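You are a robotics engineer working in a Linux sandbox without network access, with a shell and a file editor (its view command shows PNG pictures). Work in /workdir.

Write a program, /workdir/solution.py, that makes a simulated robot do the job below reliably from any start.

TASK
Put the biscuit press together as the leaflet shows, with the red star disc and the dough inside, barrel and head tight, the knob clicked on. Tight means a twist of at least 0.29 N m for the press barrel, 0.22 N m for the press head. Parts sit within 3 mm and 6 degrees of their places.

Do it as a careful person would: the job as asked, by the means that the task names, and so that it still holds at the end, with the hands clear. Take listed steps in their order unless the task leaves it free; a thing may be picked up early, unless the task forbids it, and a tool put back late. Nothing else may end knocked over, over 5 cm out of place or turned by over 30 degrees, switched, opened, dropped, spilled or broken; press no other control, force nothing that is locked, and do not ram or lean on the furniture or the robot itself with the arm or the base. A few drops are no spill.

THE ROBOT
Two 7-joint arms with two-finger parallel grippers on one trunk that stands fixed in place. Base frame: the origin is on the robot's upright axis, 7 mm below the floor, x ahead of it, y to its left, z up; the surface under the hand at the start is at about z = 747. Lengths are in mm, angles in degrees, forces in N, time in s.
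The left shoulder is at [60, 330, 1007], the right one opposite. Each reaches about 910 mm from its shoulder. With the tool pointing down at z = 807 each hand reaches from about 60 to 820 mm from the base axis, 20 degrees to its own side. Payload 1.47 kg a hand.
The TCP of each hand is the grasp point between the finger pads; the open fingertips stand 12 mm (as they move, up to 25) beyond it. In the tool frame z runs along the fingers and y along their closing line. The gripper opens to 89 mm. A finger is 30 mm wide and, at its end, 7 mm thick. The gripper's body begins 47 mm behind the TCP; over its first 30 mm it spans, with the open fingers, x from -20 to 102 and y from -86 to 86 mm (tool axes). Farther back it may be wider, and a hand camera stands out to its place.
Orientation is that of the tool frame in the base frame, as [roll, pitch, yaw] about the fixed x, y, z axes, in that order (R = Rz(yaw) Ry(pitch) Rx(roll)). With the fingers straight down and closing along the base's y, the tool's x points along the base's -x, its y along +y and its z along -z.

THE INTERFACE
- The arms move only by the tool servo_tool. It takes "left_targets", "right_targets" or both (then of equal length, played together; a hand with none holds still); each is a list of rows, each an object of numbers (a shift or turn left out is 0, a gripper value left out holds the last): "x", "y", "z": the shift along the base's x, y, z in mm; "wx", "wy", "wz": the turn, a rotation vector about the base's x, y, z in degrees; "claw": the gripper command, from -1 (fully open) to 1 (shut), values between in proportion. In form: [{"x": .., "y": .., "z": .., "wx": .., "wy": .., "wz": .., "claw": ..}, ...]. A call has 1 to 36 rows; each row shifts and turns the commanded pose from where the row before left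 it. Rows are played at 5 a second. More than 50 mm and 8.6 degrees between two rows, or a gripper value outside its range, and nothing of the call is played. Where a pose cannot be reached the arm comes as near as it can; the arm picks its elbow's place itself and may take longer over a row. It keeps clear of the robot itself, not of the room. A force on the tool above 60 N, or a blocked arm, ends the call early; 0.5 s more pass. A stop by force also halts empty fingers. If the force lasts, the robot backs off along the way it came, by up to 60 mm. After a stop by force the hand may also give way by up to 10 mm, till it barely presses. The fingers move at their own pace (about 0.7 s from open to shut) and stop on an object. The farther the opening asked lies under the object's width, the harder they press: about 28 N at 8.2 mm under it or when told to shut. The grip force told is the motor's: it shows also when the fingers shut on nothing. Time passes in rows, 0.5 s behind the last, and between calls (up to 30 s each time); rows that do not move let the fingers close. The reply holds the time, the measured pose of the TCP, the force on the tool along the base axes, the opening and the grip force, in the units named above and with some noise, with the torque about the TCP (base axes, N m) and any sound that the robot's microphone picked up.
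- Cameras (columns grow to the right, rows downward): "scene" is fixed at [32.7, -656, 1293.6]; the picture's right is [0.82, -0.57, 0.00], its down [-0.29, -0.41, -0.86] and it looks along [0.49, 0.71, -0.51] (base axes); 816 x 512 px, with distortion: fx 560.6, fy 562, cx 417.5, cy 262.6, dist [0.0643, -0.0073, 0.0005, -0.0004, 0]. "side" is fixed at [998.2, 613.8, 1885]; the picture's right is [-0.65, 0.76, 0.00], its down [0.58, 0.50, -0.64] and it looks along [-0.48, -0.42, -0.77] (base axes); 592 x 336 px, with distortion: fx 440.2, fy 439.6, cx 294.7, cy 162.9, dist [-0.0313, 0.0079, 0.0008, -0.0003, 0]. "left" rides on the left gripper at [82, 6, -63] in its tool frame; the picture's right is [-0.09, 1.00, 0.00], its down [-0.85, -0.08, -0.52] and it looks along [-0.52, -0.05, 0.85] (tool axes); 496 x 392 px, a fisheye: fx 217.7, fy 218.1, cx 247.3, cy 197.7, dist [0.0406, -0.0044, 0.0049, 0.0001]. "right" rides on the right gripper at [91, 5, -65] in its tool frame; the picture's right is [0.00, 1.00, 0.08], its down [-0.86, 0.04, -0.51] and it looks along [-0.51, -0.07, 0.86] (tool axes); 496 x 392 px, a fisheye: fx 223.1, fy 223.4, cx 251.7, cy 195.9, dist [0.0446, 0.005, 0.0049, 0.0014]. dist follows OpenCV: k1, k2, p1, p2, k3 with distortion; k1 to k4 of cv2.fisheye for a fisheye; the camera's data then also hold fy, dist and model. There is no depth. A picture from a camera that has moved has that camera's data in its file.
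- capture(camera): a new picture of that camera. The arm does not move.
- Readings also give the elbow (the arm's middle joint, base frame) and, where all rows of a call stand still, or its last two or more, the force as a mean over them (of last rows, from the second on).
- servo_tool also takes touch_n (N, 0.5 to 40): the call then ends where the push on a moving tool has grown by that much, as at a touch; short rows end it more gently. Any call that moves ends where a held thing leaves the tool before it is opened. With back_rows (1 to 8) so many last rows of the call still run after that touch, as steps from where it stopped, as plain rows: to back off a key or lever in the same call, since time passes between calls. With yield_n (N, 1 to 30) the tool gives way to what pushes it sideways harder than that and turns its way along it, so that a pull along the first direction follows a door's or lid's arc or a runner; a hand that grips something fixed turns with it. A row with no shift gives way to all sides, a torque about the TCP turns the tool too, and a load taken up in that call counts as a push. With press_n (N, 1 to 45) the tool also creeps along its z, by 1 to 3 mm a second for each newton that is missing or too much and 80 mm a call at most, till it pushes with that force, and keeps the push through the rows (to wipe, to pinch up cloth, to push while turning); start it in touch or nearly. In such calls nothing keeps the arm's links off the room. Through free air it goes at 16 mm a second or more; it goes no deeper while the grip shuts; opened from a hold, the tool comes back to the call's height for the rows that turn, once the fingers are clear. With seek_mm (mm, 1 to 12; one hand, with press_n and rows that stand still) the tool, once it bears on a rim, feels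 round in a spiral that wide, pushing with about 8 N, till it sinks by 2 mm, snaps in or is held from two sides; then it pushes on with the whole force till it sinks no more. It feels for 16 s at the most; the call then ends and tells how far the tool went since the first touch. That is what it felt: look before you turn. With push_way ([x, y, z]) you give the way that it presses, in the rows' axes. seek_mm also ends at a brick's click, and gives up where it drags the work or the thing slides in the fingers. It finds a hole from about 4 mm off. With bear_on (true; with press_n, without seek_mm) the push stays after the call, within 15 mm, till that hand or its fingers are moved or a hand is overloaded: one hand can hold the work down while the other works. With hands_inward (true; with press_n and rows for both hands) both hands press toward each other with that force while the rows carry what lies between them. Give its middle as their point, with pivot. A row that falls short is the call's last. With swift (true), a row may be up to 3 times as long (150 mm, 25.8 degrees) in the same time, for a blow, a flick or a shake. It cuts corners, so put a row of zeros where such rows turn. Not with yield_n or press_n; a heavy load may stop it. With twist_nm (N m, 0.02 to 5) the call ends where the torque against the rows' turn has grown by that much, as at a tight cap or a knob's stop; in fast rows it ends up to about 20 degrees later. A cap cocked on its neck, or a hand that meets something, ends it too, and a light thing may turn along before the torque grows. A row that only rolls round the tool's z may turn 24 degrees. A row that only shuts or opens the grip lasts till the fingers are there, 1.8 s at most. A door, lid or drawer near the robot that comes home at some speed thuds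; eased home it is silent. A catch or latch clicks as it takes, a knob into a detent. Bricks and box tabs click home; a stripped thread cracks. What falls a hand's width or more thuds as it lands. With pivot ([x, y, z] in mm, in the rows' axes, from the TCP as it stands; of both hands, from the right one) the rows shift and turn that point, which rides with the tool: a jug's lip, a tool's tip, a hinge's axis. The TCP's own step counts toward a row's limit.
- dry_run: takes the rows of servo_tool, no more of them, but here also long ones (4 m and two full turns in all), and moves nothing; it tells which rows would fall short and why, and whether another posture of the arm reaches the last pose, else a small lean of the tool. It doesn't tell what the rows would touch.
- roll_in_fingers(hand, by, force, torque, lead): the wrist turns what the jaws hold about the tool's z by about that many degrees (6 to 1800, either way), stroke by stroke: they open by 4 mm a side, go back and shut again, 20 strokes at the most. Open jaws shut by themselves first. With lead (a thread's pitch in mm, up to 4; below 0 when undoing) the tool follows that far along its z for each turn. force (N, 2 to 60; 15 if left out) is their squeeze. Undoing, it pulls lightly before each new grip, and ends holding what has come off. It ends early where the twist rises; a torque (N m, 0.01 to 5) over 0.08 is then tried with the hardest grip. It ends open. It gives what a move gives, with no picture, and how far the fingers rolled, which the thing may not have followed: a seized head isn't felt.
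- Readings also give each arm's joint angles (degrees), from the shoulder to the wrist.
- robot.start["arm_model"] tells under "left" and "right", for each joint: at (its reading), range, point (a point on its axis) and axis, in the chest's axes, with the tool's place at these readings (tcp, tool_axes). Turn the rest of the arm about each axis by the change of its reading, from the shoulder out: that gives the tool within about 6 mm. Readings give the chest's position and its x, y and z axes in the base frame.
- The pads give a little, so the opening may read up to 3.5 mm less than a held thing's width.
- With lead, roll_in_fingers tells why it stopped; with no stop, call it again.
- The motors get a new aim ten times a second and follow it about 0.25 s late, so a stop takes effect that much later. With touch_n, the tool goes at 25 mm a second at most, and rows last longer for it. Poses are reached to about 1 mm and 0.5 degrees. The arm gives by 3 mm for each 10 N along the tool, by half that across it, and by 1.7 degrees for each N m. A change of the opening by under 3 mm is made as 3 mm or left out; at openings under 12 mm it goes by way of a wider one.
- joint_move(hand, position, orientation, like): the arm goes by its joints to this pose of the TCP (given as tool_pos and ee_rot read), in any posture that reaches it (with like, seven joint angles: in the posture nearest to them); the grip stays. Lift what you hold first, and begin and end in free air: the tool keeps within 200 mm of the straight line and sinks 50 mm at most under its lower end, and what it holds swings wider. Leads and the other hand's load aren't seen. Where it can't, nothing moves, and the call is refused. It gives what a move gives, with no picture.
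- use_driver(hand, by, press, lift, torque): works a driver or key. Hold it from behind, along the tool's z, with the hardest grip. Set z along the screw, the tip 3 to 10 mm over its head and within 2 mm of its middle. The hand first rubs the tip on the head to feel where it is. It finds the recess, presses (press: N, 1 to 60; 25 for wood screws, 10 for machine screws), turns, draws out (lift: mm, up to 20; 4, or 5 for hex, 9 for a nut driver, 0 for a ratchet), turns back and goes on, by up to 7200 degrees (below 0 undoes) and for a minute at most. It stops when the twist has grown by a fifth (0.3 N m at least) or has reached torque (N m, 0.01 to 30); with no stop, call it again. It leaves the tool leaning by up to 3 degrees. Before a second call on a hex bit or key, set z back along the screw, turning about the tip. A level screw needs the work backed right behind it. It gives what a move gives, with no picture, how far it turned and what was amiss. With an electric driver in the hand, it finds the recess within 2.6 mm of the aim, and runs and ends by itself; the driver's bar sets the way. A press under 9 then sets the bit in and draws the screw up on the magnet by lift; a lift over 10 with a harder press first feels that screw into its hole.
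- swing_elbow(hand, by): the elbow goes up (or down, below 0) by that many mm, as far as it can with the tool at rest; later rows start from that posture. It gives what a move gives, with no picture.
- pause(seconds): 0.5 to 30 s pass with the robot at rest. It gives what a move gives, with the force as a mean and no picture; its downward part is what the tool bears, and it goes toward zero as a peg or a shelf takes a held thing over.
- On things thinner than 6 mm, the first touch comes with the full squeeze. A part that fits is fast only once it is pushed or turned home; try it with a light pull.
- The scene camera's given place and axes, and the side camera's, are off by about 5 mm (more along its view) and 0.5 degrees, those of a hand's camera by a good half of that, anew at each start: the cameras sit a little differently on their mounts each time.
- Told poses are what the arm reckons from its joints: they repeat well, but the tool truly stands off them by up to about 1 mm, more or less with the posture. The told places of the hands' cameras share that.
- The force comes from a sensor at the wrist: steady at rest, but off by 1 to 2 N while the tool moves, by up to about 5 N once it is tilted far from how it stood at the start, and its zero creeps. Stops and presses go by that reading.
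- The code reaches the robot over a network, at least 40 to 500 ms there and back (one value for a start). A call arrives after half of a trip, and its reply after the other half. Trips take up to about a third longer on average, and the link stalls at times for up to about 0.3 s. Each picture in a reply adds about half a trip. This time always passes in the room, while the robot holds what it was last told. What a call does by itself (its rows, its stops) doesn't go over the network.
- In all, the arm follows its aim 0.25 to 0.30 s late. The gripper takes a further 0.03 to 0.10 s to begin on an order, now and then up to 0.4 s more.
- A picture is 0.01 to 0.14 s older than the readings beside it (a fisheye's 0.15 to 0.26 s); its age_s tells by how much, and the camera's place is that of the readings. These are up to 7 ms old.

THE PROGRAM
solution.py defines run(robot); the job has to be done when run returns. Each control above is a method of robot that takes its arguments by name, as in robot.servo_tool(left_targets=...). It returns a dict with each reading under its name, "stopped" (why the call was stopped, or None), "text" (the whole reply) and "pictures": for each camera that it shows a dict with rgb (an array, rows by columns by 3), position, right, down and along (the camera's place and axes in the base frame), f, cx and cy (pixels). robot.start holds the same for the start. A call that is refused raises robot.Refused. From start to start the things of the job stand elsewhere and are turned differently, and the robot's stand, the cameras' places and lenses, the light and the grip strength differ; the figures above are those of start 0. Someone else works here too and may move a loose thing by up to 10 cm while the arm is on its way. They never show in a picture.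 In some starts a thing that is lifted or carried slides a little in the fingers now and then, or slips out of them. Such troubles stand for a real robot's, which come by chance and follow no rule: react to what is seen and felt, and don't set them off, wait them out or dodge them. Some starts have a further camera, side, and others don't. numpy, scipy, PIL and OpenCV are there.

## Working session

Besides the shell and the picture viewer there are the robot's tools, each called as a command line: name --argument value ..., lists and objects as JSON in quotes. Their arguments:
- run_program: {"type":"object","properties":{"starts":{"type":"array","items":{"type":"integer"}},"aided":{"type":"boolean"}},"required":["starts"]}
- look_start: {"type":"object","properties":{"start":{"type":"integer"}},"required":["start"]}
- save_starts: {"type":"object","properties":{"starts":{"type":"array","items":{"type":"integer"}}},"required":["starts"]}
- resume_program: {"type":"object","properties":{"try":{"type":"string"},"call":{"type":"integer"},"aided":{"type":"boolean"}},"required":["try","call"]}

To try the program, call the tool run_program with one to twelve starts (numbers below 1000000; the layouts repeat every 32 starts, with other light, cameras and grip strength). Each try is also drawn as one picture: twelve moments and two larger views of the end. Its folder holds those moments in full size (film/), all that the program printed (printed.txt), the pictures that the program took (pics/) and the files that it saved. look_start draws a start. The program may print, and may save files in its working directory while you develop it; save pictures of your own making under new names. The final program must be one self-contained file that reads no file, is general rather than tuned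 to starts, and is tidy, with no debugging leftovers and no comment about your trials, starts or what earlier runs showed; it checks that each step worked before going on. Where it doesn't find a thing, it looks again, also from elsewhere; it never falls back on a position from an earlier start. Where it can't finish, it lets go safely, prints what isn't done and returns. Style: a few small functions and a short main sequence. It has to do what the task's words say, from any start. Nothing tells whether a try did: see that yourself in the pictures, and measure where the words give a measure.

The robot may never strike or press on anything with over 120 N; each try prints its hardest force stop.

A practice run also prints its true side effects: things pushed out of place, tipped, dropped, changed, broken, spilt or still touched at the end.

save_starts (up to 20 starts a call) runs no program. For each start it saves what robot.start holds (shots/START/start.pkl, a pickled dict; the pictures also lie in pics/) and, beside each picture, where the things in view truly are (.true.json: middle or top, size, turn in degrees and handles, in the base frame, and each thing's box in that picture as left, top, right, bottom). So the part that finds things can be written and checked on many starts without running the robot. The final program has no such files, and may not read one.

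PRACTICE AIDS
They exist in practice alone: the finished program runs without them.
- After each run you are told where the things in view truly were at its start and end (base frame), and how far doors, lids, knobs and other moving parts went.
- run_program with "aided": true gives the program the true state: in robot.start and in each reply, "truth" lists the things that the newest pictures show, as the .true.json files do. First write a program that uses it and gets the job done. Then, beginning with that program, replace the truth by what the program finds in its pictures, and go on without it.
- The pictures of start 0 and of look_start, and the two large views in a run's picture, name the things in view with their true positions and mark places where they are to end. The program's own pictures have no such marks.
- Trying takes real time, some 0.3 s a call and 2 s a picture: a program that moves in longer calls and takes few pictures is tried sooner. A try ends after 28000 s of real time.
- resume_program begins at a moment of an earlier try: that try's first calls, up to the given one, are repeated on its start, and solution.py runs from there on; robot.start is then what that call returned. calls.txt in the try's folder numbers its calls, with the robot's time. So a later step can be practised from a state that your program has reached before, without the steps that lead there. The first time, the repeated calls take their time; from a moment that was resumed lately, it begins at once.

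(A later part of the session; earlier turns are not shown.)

run_program --starts '[201,202,203,204,205,206]'

```text
start 201: the program ran to its end; ended at 1117 s after 708 calls; force stops 0; side effects: none; picture: runs/085_start201/film.png
truly, at the start (base frame, mm): press foot ring middle [587.0, 116.0, 745.0], turned 115.0 degrees; star disc middle [407.0, 443.0, 762.0], turned -72.0 degrees; sealing ring middle [503.0, 421.0, 761.0], turned -71.0 degrees; dough log middle [630.0, 336.0, 758.0], turned 58.0 degrees; plunger middle [502.0, -108.0, 797.0], turned -117.0 degrees; stop collar middle [667.0, -70.0, 739.0], turned -71.0 degrees; press barrel middle [408.0, 255.0, 754.0], turned -7.0 degrees; press head middle [452.0, -330.0, 740.0], turned 15.0 degrees; plunger knob middle [377.0, -147.0, 746.0], turned -173.0 degrees; diamond disc middle [421.0, 387.0, 762.0], turned -74.0 degrees; plunger stand middle [572.0, -158.0, 744.0], turned -126.0 degrees; disc stand middle [489.0, 468.0, 746.0], turned -74.0 degrees; flower disc middle [387.0, 499.0, 762.0], turned -74.0 degrees; biscuit press leaflet middle [812.0, 160.0, 865.0], turned -89.0 degrees
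truly, at the end (base frame, mm): press foot ring middle [480.0, 36.0, 745.0], turned 117.0 degrees; star disc middle [479.0, 35.0, 745.0], turned -86.0 degrees; sealing ring middle [479.0, 36.0, 748.0], turned -89.0 degrees; dough log middle [479.0, 35.0, 772.0], turned 71.0 degrees; plunger middle [480.0, 37.0, 848.0], turned -115.0 degrees; stop collar middle [480.0, 36.0, 863.0], turned -127.0 degrees; press barrel middle [480.0, 36.0, 799.0], turned 45.0 degrees; press head middle [480.0, 36.0, 847.0], turned -14.0 degrees; plunger knob middle [480.0, 37.0, 902.0], turned 159.0 degrees; diamond disc middle [421.0, 387.0, 762.0], turned -74.0 degrees; flower disc middle [387.0, 499.0, 762.0], turned -74.0 degrees; disc stand middle [489.0, 468.0, 746.0], turned -74.0 degrees; plunger stand middle [572.0, -158.0, 744.0], turned -126.0 degrees
The barrel took a twist of 0.49 N m.
The head took a twist of 0.36 N m.
The press is put together.

start 202: the program ran to its end; ended at 1182 s after 757 calls; force stops 0; side effects: none; picture: runs/085_start202/film.png
truly, at the start (base frame, mm): press foot ring middle [637.0, 92.0, 751.0], turned 151.0 degrees; star disc middle [512.0, 343.0, 768.0], turned 61.0 degrees; sealing ring middle [571.0, 270.0, 767.0], turned -111.0 degrees; dough log middle [471.0, 170.0, 764.0], turned -91.0 degrees; plunger middle [770.0, -184.0, 788.0], turned -122.0 degrees; stop collar middle [542.0, -413.0, 745.0], turned 167.0 degrees; press barrel middle [650.0, 226.0, 776.0], turned 91.0 degrees; press head middle [477.0, -249.0, 746.0], turned -171.0 degrees; plunger knob middle [771.0, -334.0, 767.0], turned 74.0 degrees; diamond disc middle [489.0, 289.0, 768.0], turned -108.0 degrees; disc stand middle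 [591.0, 318.0, 752.0], turned -108.0 degrees; flower disc middle [526.0, 401.0, 768.0], turned -108.0 degrees; plunger stand middle [684.0, -274.0, 750.0], turned -113.0 degrees
truly, at the end (base frame, mm): press foot ring middle [581.0, -8.0, 751.0], turned 143.0 degrees; star disc middle [580.0, -9.0, 751.0], turned 47.0 degrees; sealing ring middle [580.0, -8.0, 754.0], turned -138.0 degrees; dough log middle [580.0, -9.0, 778.0], turned -82.0 degrees; plunger middle [581.0, -7.0, 855.0], turned -73.0 degrees; stop collar middle [581.0, -8.0, 870.0], turned 170.0 degrees; press barrel middle [581.0, -8.0, 806.0], turned 154.0 degrees; press head middle [581.0, -8.0, 853.0], turned -68.0 degrees; plunger knob middle [581.0, -7.0, 909.0], turned 151.0 degrees; diamond disc middle [489.0, 289.0, 768.0], turned -108.0 degrees; flower disc middle [526.0, 401.0, 768.0], turned -108.0 degrees; disc stand middle [591.0, 318.0, 752.0], turned -108.0 degrees
set the barrel on: it did not fit that way
The barrel took a twist of 0.49 N m.
The head took a twist of 0.49 N m.
The press is put together.

start 203: the program ran to its end; ended at 1071 s after 670 calls; force stops 0; side effects: none; picture: runs/085_start203/film.png
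truly, at the start (base frame, mm): press foot ring middle [342.0, -28.0, 746.0], turned 71.0 degrees; star disc middle [315.0, 400.0, 763.0], turned -99.0 degrees; sealing ring middle [397.0, 353.0, 761.0], turned 70.0 degrees; dough log middle [578.0, 268.0, 759.0], turned -55.0 degrees; plunger middle [382.0, -267.0, 798.0], turned 26.0 degrees; stop collar middle [467.0, -93.0, 740.0], turned -103.0 degrees; press barrel middle [390.0, 481.0, 770.0], turned -97.0 degrees; press head middle [440.0, -304.0, 756.0], turned -138.0 degrees; plunger knob middle [377.0, -174.0, 761.0], turned 112.0 degrees; plunger stand middle [478.0, -222.0, 745.0], turned -90.0 degrees; disc stand middle [396.0, 405.0, 747.0], turned -87.0 degrees; diamond disc middle [315.0, 341.0, 763.0], turned -87.0 degrees; flower disc middle [307.0, 460.0, 763.0], turned -87.0 degrees; biscuit press leaflet middle [748.0, 191.0, 865.0], turned -79.0 degrees
truly, at the end (base frame, mm): press foot ring middle [344.0, -34.0, 746.0], turned 77.0 degrees; star disc middle [344.0, -35.0, 745.0], turned -110.0 degrees; sealing ring middle [344.0, -35.0, 748.0], turned 60.0 degrees; dough log middle [344.0, -34.0, 773.0], turned -54.0 degrees; plunger middle [343.0, -33.0, 850.0], turned 26.0 degrees; stop collar middle [344.0, -34.0, 865.0], turned -91.0 degrees; press barrel middle [344.0, -34.0, 801.0], turned 63.0 degrees; press head middle [344.0, -34.0, 849.0], turned -163.0 degrees; plunger knob middle [343.0, -33.0, 905.0], turned 119.0 degrees; diamond disc middle [315.0, 341.0, 763.0], turned -87.0 degrees; flower disc middle [307.0, 460.0, 763.0], turned -87.0 degrees; disc stand middle [396.0, 405.0, 747.0], turned -87.0 degrees; plunger stand middle [478.0, -222.0, 745.0], turned -90.0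 degrees
The barrel took a twist of 0.65 N m.
The head took a twist of 0.46 N m.
The press is put together.

start 204: the program ran to its end; ended at 1219 s after 704 calls; force stops 0; side effects: none; picture: runs/085_start204/film.png
truly, at the start (base frame, mm): press foot ring middle [507.0, -23.0, 750.0], turned 30.0 degrees; star disc middle [381.0, 294.0, 767.0], turned -107.0 degrees; sealing ring middle [472.0, 253.0, 765.0], turned 129.0 degrees; dough log middle [542.0, 457.0, 754.0], turned 95.0 degrees; plunger middle [395.0, -222.0, 802.0], turned 28.0 degrees; stop collar middle [334.0, -210.0, 759.0], turned 89.0 degrees; press barrel middle [592.0, 322.0, 774.0], turned -97.0 degrees; press head middle [468.0, -416.0, 745.0], turned 63.0 degrees; plunger knob middle [345.0, -410.0, 750.0], turned -37.0 degrees; plunger stand middle [432.0, -288.0, 749.0], turned -91.0 degrees; biscuit press leaflet middle [765.0, -132.0, 869.0], turned -82.0 degrees; diamond disc middle [390.0, 237.0, 767.0], turned -83.0 degrees; flower disc middle [375.0, 355.0, 767.0], turned -83.0 degrees; disc stand middle [471.0, 307.0, 751.0], turned -83.0 degrees
truly, at the end (base frame, mm): press foot ring middle [509.0, -33.0, 750.0], turned 32.0 degrees; star disc middle [509.0, -33.0, 749.0], turned -121.0 degrees; sealing ring middle [509.0, -33.0, 753.0], turned 105.0 degrees; dough log middle [509.0, -33.0, 777.0], turned -139.0 degrees; plunger middle [509.0, -33.0, 853.0], turned 26.0 degrees; stop collar middle [508.0, -34.0, 868.0], turned 71.0 degrees; press barrel middle [509.0, -33.0, 804.0], turned -87.0 degrees; press head middle [509.0, -33.0, 852.0], turned -74.0 degrees; plunger knob middle [509.0, -33.0, 907.0], turned -22.0 degrees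; flower disc middle [375.0, 355.0, 767.0], turned -83.0 degrees; diamond disc middle [390.0, 237.0, 767.0], turned -83.0 degrees; plunger stand middle [432.0, -288.0, 749.0], turned -91.0 degrees; disc stand middle [471.0, 307.0, 751.0], turned -83.0 degrees
The barrel took a twist of 0.52 N m.
The head took a twist of 0.38 N m.
The press is put together.

start 205: the program ran to its end; ended at 1316 s after 750 calls; force stops 0; side effects: none; picture: runs/085_start205/film.png
truly, at the start (base frame, mm): press foot ring middle [655.0, 36.0, 763.0], turned -149.0 degrees; star disc middle [505.0, 389.0, 779.0], turned -116.0 degrees; sealing ring middle [524.0, 298.0, 778.0], turned -137.0 degrees; dough log middle [598.0, 376.0, 791.0], turned 73.0 degrees; plunger middle [527.0, -400.0, 800.0], turned -60.0 degrees; stop collar middle [466.0, -236.0, 772.0], turned -179.0 degrees; press barrel middle [716.0, 388.0, 772.0], turned -57.0 degrees; press head middle [670.0, -145.0, 758.0], turned -82.0 degrees; plunger knob middle [590.0, -287.0, 778.0], turned -139.0 degrees; diamond disc middle [461.0, 351.0, 779.0], turned -137.0 degrees; disc stand middle [564.0, 329.0, 763.0], turned -137.0 degrees; plunger stand middle [569.0, -281.0, 762.0], turned -95.0 degrees; flower disc middle [549.0, 432.0, 779.0], turned -137.0 degrees
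truly, at the end (base frame, mm): press foot ring middle [508.0, -8.0, 763.0], turned 145.0 degrees; star disc middle [509.0, -8.0, 762.0], turned -94.0 degrees; dough log middle [509.0, -8.0, 790.0], turned 70.0 degrees; plunger middle [508.0, -7.0, 867.0], turned -63.0 degrees; stop collar middle [509.0, -8.0, 882.0], turned 90.0 degrees; press barrel middle [508.0, -8.0, 818.0], turned 89.0 degrees; press head middle [508.0, -8.0, 866.0], turned -50.0 degrees; plunger knob middle [508.0, -7.0, 922.0], turned -140.0 degrees; diamond disc middle [461.0, 351.0, 779.0], turned -137.0 degrees; flower disc middle [549.0, 432.0, 779.0], turned -137.0 degrees; disc stand middle [564.0, 329.0, 763.0], turned -137.0 degrees; plunger stand middle [569.0, -281.0, 762.0], turned -95.0 degrees
set the barrel on: it did not fit that way
The barrel took a twist of 0.48 N m.
The head took a twist of 0.39 N m.
put the collar on: the fingers did not get round it
The press is put together.

start 206: the program ran to its end; ended at 1202 s after 692 calls; force stops 0; side effects: none; picture: runs/085_start206/film.png
truly, at the start (base frame, mm): press foot ring middle [468.0, -63.0, 758.0], turned 126.0 degrees; star disc middle [315.0, 280.0, 776.0], turned 89.0 degrees; sealing ring middle [395.0, 235.0, 774.0], turned -64.0 degrees; dough log middle [478.0, 411.0, 771.0], turned -104.0 degrees; plunger middle [421.0, -226.0, 810.0], turned 132.0 degrees; stop collar middle [538.0, -244.0, 767.0], turned 104.0 degrees; press barrel middle [529.0, 232.0, 782.0], turned 89.0 degrees; press head middle [417.0, -319.0, 768.0], turned 76.0 degrees; plunger knob middle [268.0, -354.0, 758.0], turned -68.0 degrees; disc stand middle [405.0, 279.0, 760.0], turned -90.0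 degrees; diamond disc middle [317.0, 222.0, 776.0], turned -90.0 degrees; plunger stand middle [415.0, -265.0, 757.0], turned -104.0 degrees; flower disc middle [317.0, 336.0, 776.0], turned -90.0 degrees; biscuit press leaflet middle [721.0, 73.0, 877.0], turned -91.0 degrees
truly, at the end (base frame, mm): press foot ring middle [472.0, -71.0, 758.0], turned 122.0 degrees; star disc middle [471.0, -71.0, 757.0], turned 82.0 degrees; sealing ring middle [471.0, -71.0, 761.0], turned -86.0 degrees; dough log middle [471.0, -70.0, 785.0], turned 97.0 degrees; plunger middle [472.0, -71.0, 862.0], turned 131.0 degrees; stop collar middle [471.0, -71.0, 876.0], turned 104.0 degrees; press barrel middle [472.0, -71.0, 813.0], turned 100.0 degrees; press head middle [472.0, -71.0, 860.0], turned 113.0 degrees; plunger knob middle [472.0, -71.0, 916.0], turned -38.0 degrees; flower disc middle [317.0, 336.0, 776.0], turned -90.0 degrees; disc stand middle [405.0, 279.0, 760.0], turned -90.0 degrees; diamond disc middle [317.0, 222.0, 776.0], turned -90.0 degrees; plunger stand middle [415.0, -265.0, 757.0], turned -104.0 degrees
The barrel took a twist of 0.49 N m.
put the dough in: it was not where it had been
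The head took a twist of 0.39 N m.
The press is put together.
```

```bash
cd /workdir && cat src/*.py | cmp - solution.py && echo same && wc -l solution.py && free -g
```

```text
same
1565 solution.py
               total        used        free      shared  buff/cache   available
Mem:               3           0           3           0           0           3
Swap:              0           0           0
```

run_program --starts '[207,208,209,210,211,212]'

```text
start 207: the simulator could not run this start; take another

start 208: the program ran to its end; ended at 1119 s after 686 calls; force stops 0; side effects: none; picture: runs/086_start208/film.png
truly, at the start (base frame, mm): press foot ring middle [661.0, -105.0, 760.0], turned 41.0 degrees; star disc middle [511.0, 109.0, 778.0], turned -70.0 degrees; sealing ring middle [606.0, 98.0, 776.0], turned 116.0 degrees; dough log middle [676.0, 322.0, 773.0], turned -48.0 degrees; plunger middle [414.0, -403.0, 814.0], turned 84.0 degrees; stop collar middle [522.0, -302.0, 755.0], turned 90.0 degrees; press barrel middle [738.0, 223.0, 778.0], turned 70.0 degrees; press head middle [681.0, -356.0, 765.0], turned -168.0 degrees; plunger knob middle [523.0, -416.0, 776.0], turned 4.0 degrees; diamond disc middle [535.0, 58.0, 778.0], turned -67.0 degrees; flower disc middle [492.0, 161.0, 778.0], turned -67.0 degrees; disc stand middle [592.0, 142.0, 762.0], turned -67.0 degrees; plunger stand middle [542.0, -424.0, 759.0], turned -102.0 degrees
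truly, at the end (base frame, mm): press foot ring middle [510.0, -64.0, 760.0], turned 86.0 degrees; star disc middle [511.0, -63.0, 760.0], turned -85.0 degrees; sealing ring middle [509.0, -64.0, 763.0], turned 85.0 degrees; dough log middle [509.0, -63.0, 788.0], turned -171.0 degrees; plunger middle [510.0, -63.0, 866.0], turned 84.0 degrees; stop collar middle [510.0, -64.0, 881.0], turned 116.0 degrees; press barrel middle [510.0, -64.0, 816.0], turned 142.0 degrees; press head middle [510.0, -64.0, 864.0], turned -48.0 degrees; plunger knob middle [510.0, -63.0, 921.0], turned 4.0 degrees; plunger stand middle [542.0, -424.0, 759.0], turned -102.0 degrees; flower disc middle [492.0, 161.0, 778.0], turned -67.0 degrees
The barrel took a twist of 0.48 N m.
The head took a twist of 0.34 N m.
The press is put together.

start 209: the program ran to its end; ended at 1268 s after 744 calls; force stops 0; side effects: none; picture: runs/086_start209/film.png
truly, at the start (base frame, mm): press foot ring middle [420.0, 63.0, 745.0], turned -116.0 degrees; star disc middle [391.0, 263.0, 762.0], turned -98.0 degrees; sealing ring middle [467.0, 211.0, 760.0], turned -104.0 degrees; dough log middle [567.0, 253.0, 774.0], turned -62.0 degrees; plunger middle [319.0, -222.0, 783.0], turned -77.0 degrees; stop collar middle [499.0, -363.0, 754.0], turned -32.0 degrees; press barrel middle [510.0, 324.0, 769.0], turned 16.0 degrees; press head middle [283.0, -367.0, 751.0], turned 139.0 degrees; plunger knob middle [421.0, -297.0, 761.0], turned -161.0 degrees; diamond disc middle [391.0, 205.0, 762.0], turned -93.0 degrees; flower disc middle [397.0, 320.0, 762.0], turned -93.0 degrees; disc stand middle [479.0, 258.0, 746.0], turned -93.0 degrees; plunger stand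 middle [425.0, -367.0, 744.0], turned -90.0 degrees; biscuit press leaflet middle [742.0, -58.0, 864.0], turned -95.0 degrees
truly, at the end (base frame, mm): press foot ring middle [424.0, 47.0, 745.0], turned -134.0 degrees; star disc middle [424.0, 47.0, 744.0], turned -111.0 degrees; sealing ring middle [424.0, 47.0, 748.0], turned -135.0 degrees; dough log middle [425.0, 47.0, 773.0], turned -66.0 degrees; plunger middle [424.0, 48.0, 851.0], turned -79.0 degrees; stop collar middle [424.0, 47.0, 866.0], turned -26.0 degrees; press barrel middle [424.0, 47.0, 801.0], turned -73.0 degrees; press head middle [424.0, 47.0, 849.0], turned -41.0 degrees; plunger knob middle [424.0, 48.0, 907.0], turned -160.0 degrees; flower disc middle [397.0, 320.0, 762.0], turned -93.0 degrees; plunger stand middle [425.0, -367.0, 744.0], turned -90.0 degrees; diamond disc middle [391.0, 205.0, 762.0], turned -93.0 degrees; disc stand middle [479.0, 258.0, 746.0], turned -93.0 degrees
the sealing ring: it slipped from the fingers
set the barrel on: it did not fit that way
The barrel took a twist of 0.49 N m.
The head took a twist of 0.40 N m.
The press is put together.

start 210: the program ran to its end; ended at 1238 s after 797 calls; force stops 0; side effects: none; picture: runs/086_start210/film.png
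truly, at the start (base frame, mm): press foot ring middle [611.0, -13.0, 748.0], turned 61.0 degrees; star disc middle [503.0, 320.0, 765.0], turned -102.0 degrees; sealing ring middle [594.0, 287.0, 764.0], turned -59.0 degrees; dough log middle [677.0, 424.0, 776.0], turned -28.0 degrees; plunger middle [405.0, -285.0, 785.0], turned 106.0 degrees; stop collar middle [659.0, -281.0, 757.0], turned -30.0 degrees; press barrel middle [597.0, 397.0, 772.0], turned -103.0 degrees; press head middle [453.0, -165.0, 752.0], turned 16.0 degrees; plunger knob middle [479.0, -397.0, 748.0], turned -173.0 degrees; diamond disc middle [515.0, 266.0, 765.0], turned -79.0 degrees; flower disc middle [494.0, 375.0, 765.0], turned -79.0 degrees; disc stand middle [589.0, 337.0, 749.0], turned -79.0 degrees; plunger stand middle [566.0, -281.0, 747.0], turned -102.0 degrees
truly, at the end (base frame, mm): press foot ring middle [517.0, 0.0, 748.0], turned 92.0 degrees; star disc middle [517.0, 0.0, 747.0], turned 51.0 degrees; sealing ring middle [516.0, 0.0, 750.0], turned -75.0 degrees; dough log middle [517.0, 0.0, 775.0], turned -35.0 degrees; plunger middle [517.0, 0.0, 851.0], turned 107.0 degrees; stop collar middle [518.0, 0.0, 866.0], turned -69.0 degrees; press barrel middle [517.0, 0.0, 802.0], turned 152.0 degrees; press head middle [517.0, 0.0, 850.0], turned 107.0 degrees; plunger knob middle [517.0, 0.0, 905.0], turned -142.0 degrees; flower disc middle [494.0, 375.0, 765.0], turned -79.0 degrees; diamond disc middle [515.0, 266.0, 765.0], turned -79.0 degrees; plunger stand middle [566.0, -281.0, 747.0], turned -102.0 degrees; disc stand middle [589.0, 337.0, 749.0], turned -79.0 degrees
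the star disc: it slipped from the fingers
put the star disc in: it was not in its place
The barrel took a twist of 0.44 N m.
put the dough in: it was not where it had been
The head took a twist of 0.37 N m.
the collar: it slipped from the fingers
put the collar on: it was not in its place
The press is put together.

start 211: the program ran to its end; ended at 1313 s after 851 calls; force stops 0; side effects: none; picture: runs/086_start211/film.png
truly, at the start (base frame, mm): press foot ring middle [497.0, -124.0, 756.0], turned 34.0 degrees; star disc middle [520.0, 252.0, 773.0], turned -91.0 degrees; sealing ring middle [595.0, 200.0, 771.0], turned 97.0 degrees; dough log middle [422.0, 151.0, 768.0], turned 10.0 degrees; plunger middle [547.0, -472.0, 807.0], turned -171.0 degrees; stop collar middle [579.0, -226.0, 750.0], turned -5.0 degrees; press barrel middle [801.0, 215.0, 764.0], turned 2.0 degrees; press head middle [531.0, -328.0, 766.0], turned 156.0 degrees; plunger knob middle [455.0, -388.0, 771.0], turned -54.0 degrees; diamond disc middle [514.0, 191.0, 773.0], turned -93.0 degrees; disc stand middle [601.0, 245.0, 757.0], turned -93.0 degrees; flower disc middle [521.0, 308.0, 773.0], turned -93.0 degrees; plunger stand middle [497.0, -380.0, 755.0], turned -110.0 degrees
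truly, at the end (base frame, mm): press foot ring middle [492.0, -7.0, 756.0], turned 34.0 degrees; star disc middle [520.0, 252.0, 773.0], turned -91.0 degrees; sealing ring middle [595.0, 200.0, 771.0], turned 97.0 degrees; dough log middle [422.0, 151.0, 768.0], turned 10.0 degrees; plunger middle [547.0, -472.0, 807.0], turned -171.0 degrees; stop collar middle [579.0, -226.0, 750.0], turned -5.0 degrees; press barrel middle [801.0, 215.0, 764.0], turned 2.0 degrees; press head middle [531.0, -328.0, 766.0], turned 156.0 degrees; plunger knob middle [537.0, -402.0, 771.0], turned -55.0 degrees; flower disc middle [521.0, 308.0, 773.0], turned -93.0 degrees; plunger stand middle [497.0, -380.0, 755.0], turned -110.0 degrees; diamond disc middle [514.0, 191.0, 773.0], turned -93.0 degrees; disc stand middle [601.0, 245.0, 757.0], turned -93.0 degrees
put the star disc in: it was not where it had been
put the star disc in: it was not where it had been
put the star disc in: it was not where it had been
put the star disc in: it was not where it had been
put the star disc in: it was not where it had been
put the star disc in: it was not where it had been
put the star disc in: it was not where it had been
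put the star disc in: it was not where it had been
put the star disc in: it was not where it had been
put the star disc in: there was no room to take it
put the star disc in: the fingers did not get round it
put the star disc in: it was not where it had been
put the star disc in: it was not where it had been
put the star disc in: the fingers did not get round it
Stopped, as 14 attempts failed. Not done: put the star disc in, put the sealing ring in, screw the barrel on, put the dough in, put the plunger in, screw the head on, put the collar on, click the knob on, check the press.

start 212: the program ran to its end; ended at 1285 s after 707 calls; force stops 0; side effects: none; picture: runs/086_start212/film.png
truly, at the start (base frame, mm): press foot ring middle [531.0, 170.0, 756.0], turned 99.0 degrees; star disc middle [430.0, 431.0, 774.0], turned 78.0 degrees; sealing ring middle [520.0, 417.0, 772.0], turned -72.0 degrees; dough log middle [392.0, 297.0, 768.0], turned -59.0 degrees; plunger middle [505.0, -108.0, 808.0], turned 96.0 degrees; stop collar middle [664.0, -130.0, 750.0], turned 40.0 degrees; press barrel middle [509.0, 315.0, 764.0], turned -164.0 degrees; press head middle [346.0, -163.0, 766.0], turned -139.0 degrees; plunger knob middle [619.0, -315.0, 756.0], turned -18.0 degrees; diamond disc middle [445.0, 377.0, 774.0], turned -72.0 degrees; flower disc middle [409.0, 485.0, 774.0], turned -72.0 degrees; disc stand middle [509.0, 458.0, 757.0], turned -72.0 degrees; plunger stand middle [474.0, -167.0, 755.0], turned -87.0 degrees
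truly, at the end (base frame, mm): press foot ring middle [434.0, 0.0, 756.0], turned 99.0 degrees; star disc middle [434.0, -1.0, 755.0], turned 65.0 degrees; sealing ring middle [434.0, -1.0, 758.0], turned -88.0 degrees; dough log middle [434.0, -1.0, 783.0], turned -61.0 degrees; plunger middle [433.0, 1.0, 859.0], turned 90.0 degrees; stop collar middle [433.0, 0.0, 874.0], turned 31.0 degrees; press barrel middle [434.0, 0.0, 810.0], turned 123.0 degrees; press head middle [434.0, 0.0, 857.0], turned -79.0 degrees; plunger knob middle [433.0, 1.0, 913.0], turned 88.0 degrees; diamond disc middle [445.0, 377.0, 774.0], turned -72.0 degrees; flower disc middle [409.0, 485.0, 774.0], turned -72.0 degrees; disc stand middle [509.0, 458.0, 757.0], turned -72.0 degrees; plunger stand middle [474.0, -167.0, 755.0], turned -87.0 degrees
The barrel took a twist of 0.49 N m.
The head took a twist of 0.41 N m.
set the knob on: it was laid down to be taken by its top
The press is put together.
```

```bash
cd /workdir && ls runs/086_start211 && ls runs/086_start211/pics | wc -l && head -120 runs/086_start211/calls.txt | cut -c1-200
```

```text
calls.txt
film
film.png
pics
printed.txt
solution.py
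452
1 1.5 s servo_tool
2 5.0 s joint_move
3 10.4 s joint_move
4 11.5 s pause
5 11.7 s capture
6 14.1 s joint_move
7 15.2 s pause
8 15.4 s capture
9 19.3 s joint_move
10 20.4 s pause
11 20.6 s capture
12 22.9 s joint_move
13 24.2 s pause
14 24.3 s capture
15 26.9 s joint_move
16 28.0 s pause
17 28.2 s capture
18 29.7 s joint_move
19 30.9 s pause
20 31.0 s capture
21 34.2 s joint_move
22 35.3 s pause
23 35.6 s capture
24 39.0 s joint_move
25 40.1 s pause
26 40.2 s capture
27 41.8 s servo_tool
28 44.8 s joint_move
29 47.5 s joint_move
30 48.6 s pause
31 48.8 s capture
32 51.2 s joint_move
33 52.3 s pause
34 52.5 s capture
35 56.4 s joint_move
36 57.5 s pause
37 57.7 s capture
38 60.1 s joint_move
39 61.2 s pause
40 61.4 s capture
41 63.1 s joint_move
42 64.2 s pause
43 64.4 s capture
44 65.8 s joint_move
45 66.9 s pause
46 67.1 s capture
47 69.6 s joint_move
48 70.7 s pause
49 70.9 s capture
50 74.3 s joint_move
51 75.4 s pause
52 75.5 s capture
53 77.1 s servo_tool
54 80.1 s joint_move
55 111.6 s servo_tool
56 113.7 s joint_move
57 115.6 s servo_tool
58 116.8 s pause
59 116.9 s capture
60 119.1 s servo_tool
61 120.2 s pause
62 120.3 s capture
63 122.7 s servo_tool
64 124.8 s servo_tool
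65 126.6 s joint_move
66 128.5 s servo_tool
67 129.8 s servo_tool
68 130.9 s pause
69 131.1 s capture
70 135.3 s servo_tool
71 137.2 s servo_tool
72 139.1 s servo_tool
73 141.4 s servo_tool
74 142.5 s servo_tool
75 144.0 s servo_tool
76 146.9 s servo_tool
77 148.2 s servo_tool
78 149.5 s servo_tool
79 151.0 s servo_tool
80 153.1 s servo_tool
81 154.3 s pause
82 154.4 s capture
83 156.6 s servo_tool
84 157.8 s pause
85 157.9 s capture
86 160.1 s servo_tool
87 163.5 s joint_move
88 165.2 s servo_tool
89 167.7 s joint_move
90 169.6 s servo_tool
91 170.7 s pause
92 170.9 s capture
93 173.1 s servo_tool
94 174.6 s servo_tool
95 175.7 s pause
96 175.8 s capture
97 177.7 s servo_tool
98 179.4 s servo_tool
99 180.5 s pause
100 180.7 s capture
101 182.8 s servo_tool
102 184.0 s pause
103 184.1 s capture
104 186.1 s servo_tool
105 188.7 s joint_move
106 190.4 s servo_tool
107 191.5 s pause
108 191.6 s capture
109 193.8 s servo_tool
110 195.0 s pause
111 195.1 s capture
112 199.2 s servo_tool
113 202.0 s joint_move
114 203.9 s servo_tool
115 205.0 s pause
116 205.2 s capture
117 207.3 s servo_tool
118 208.5 s pause
119 208.6 s capture
120 210.5 s servo_tool
```

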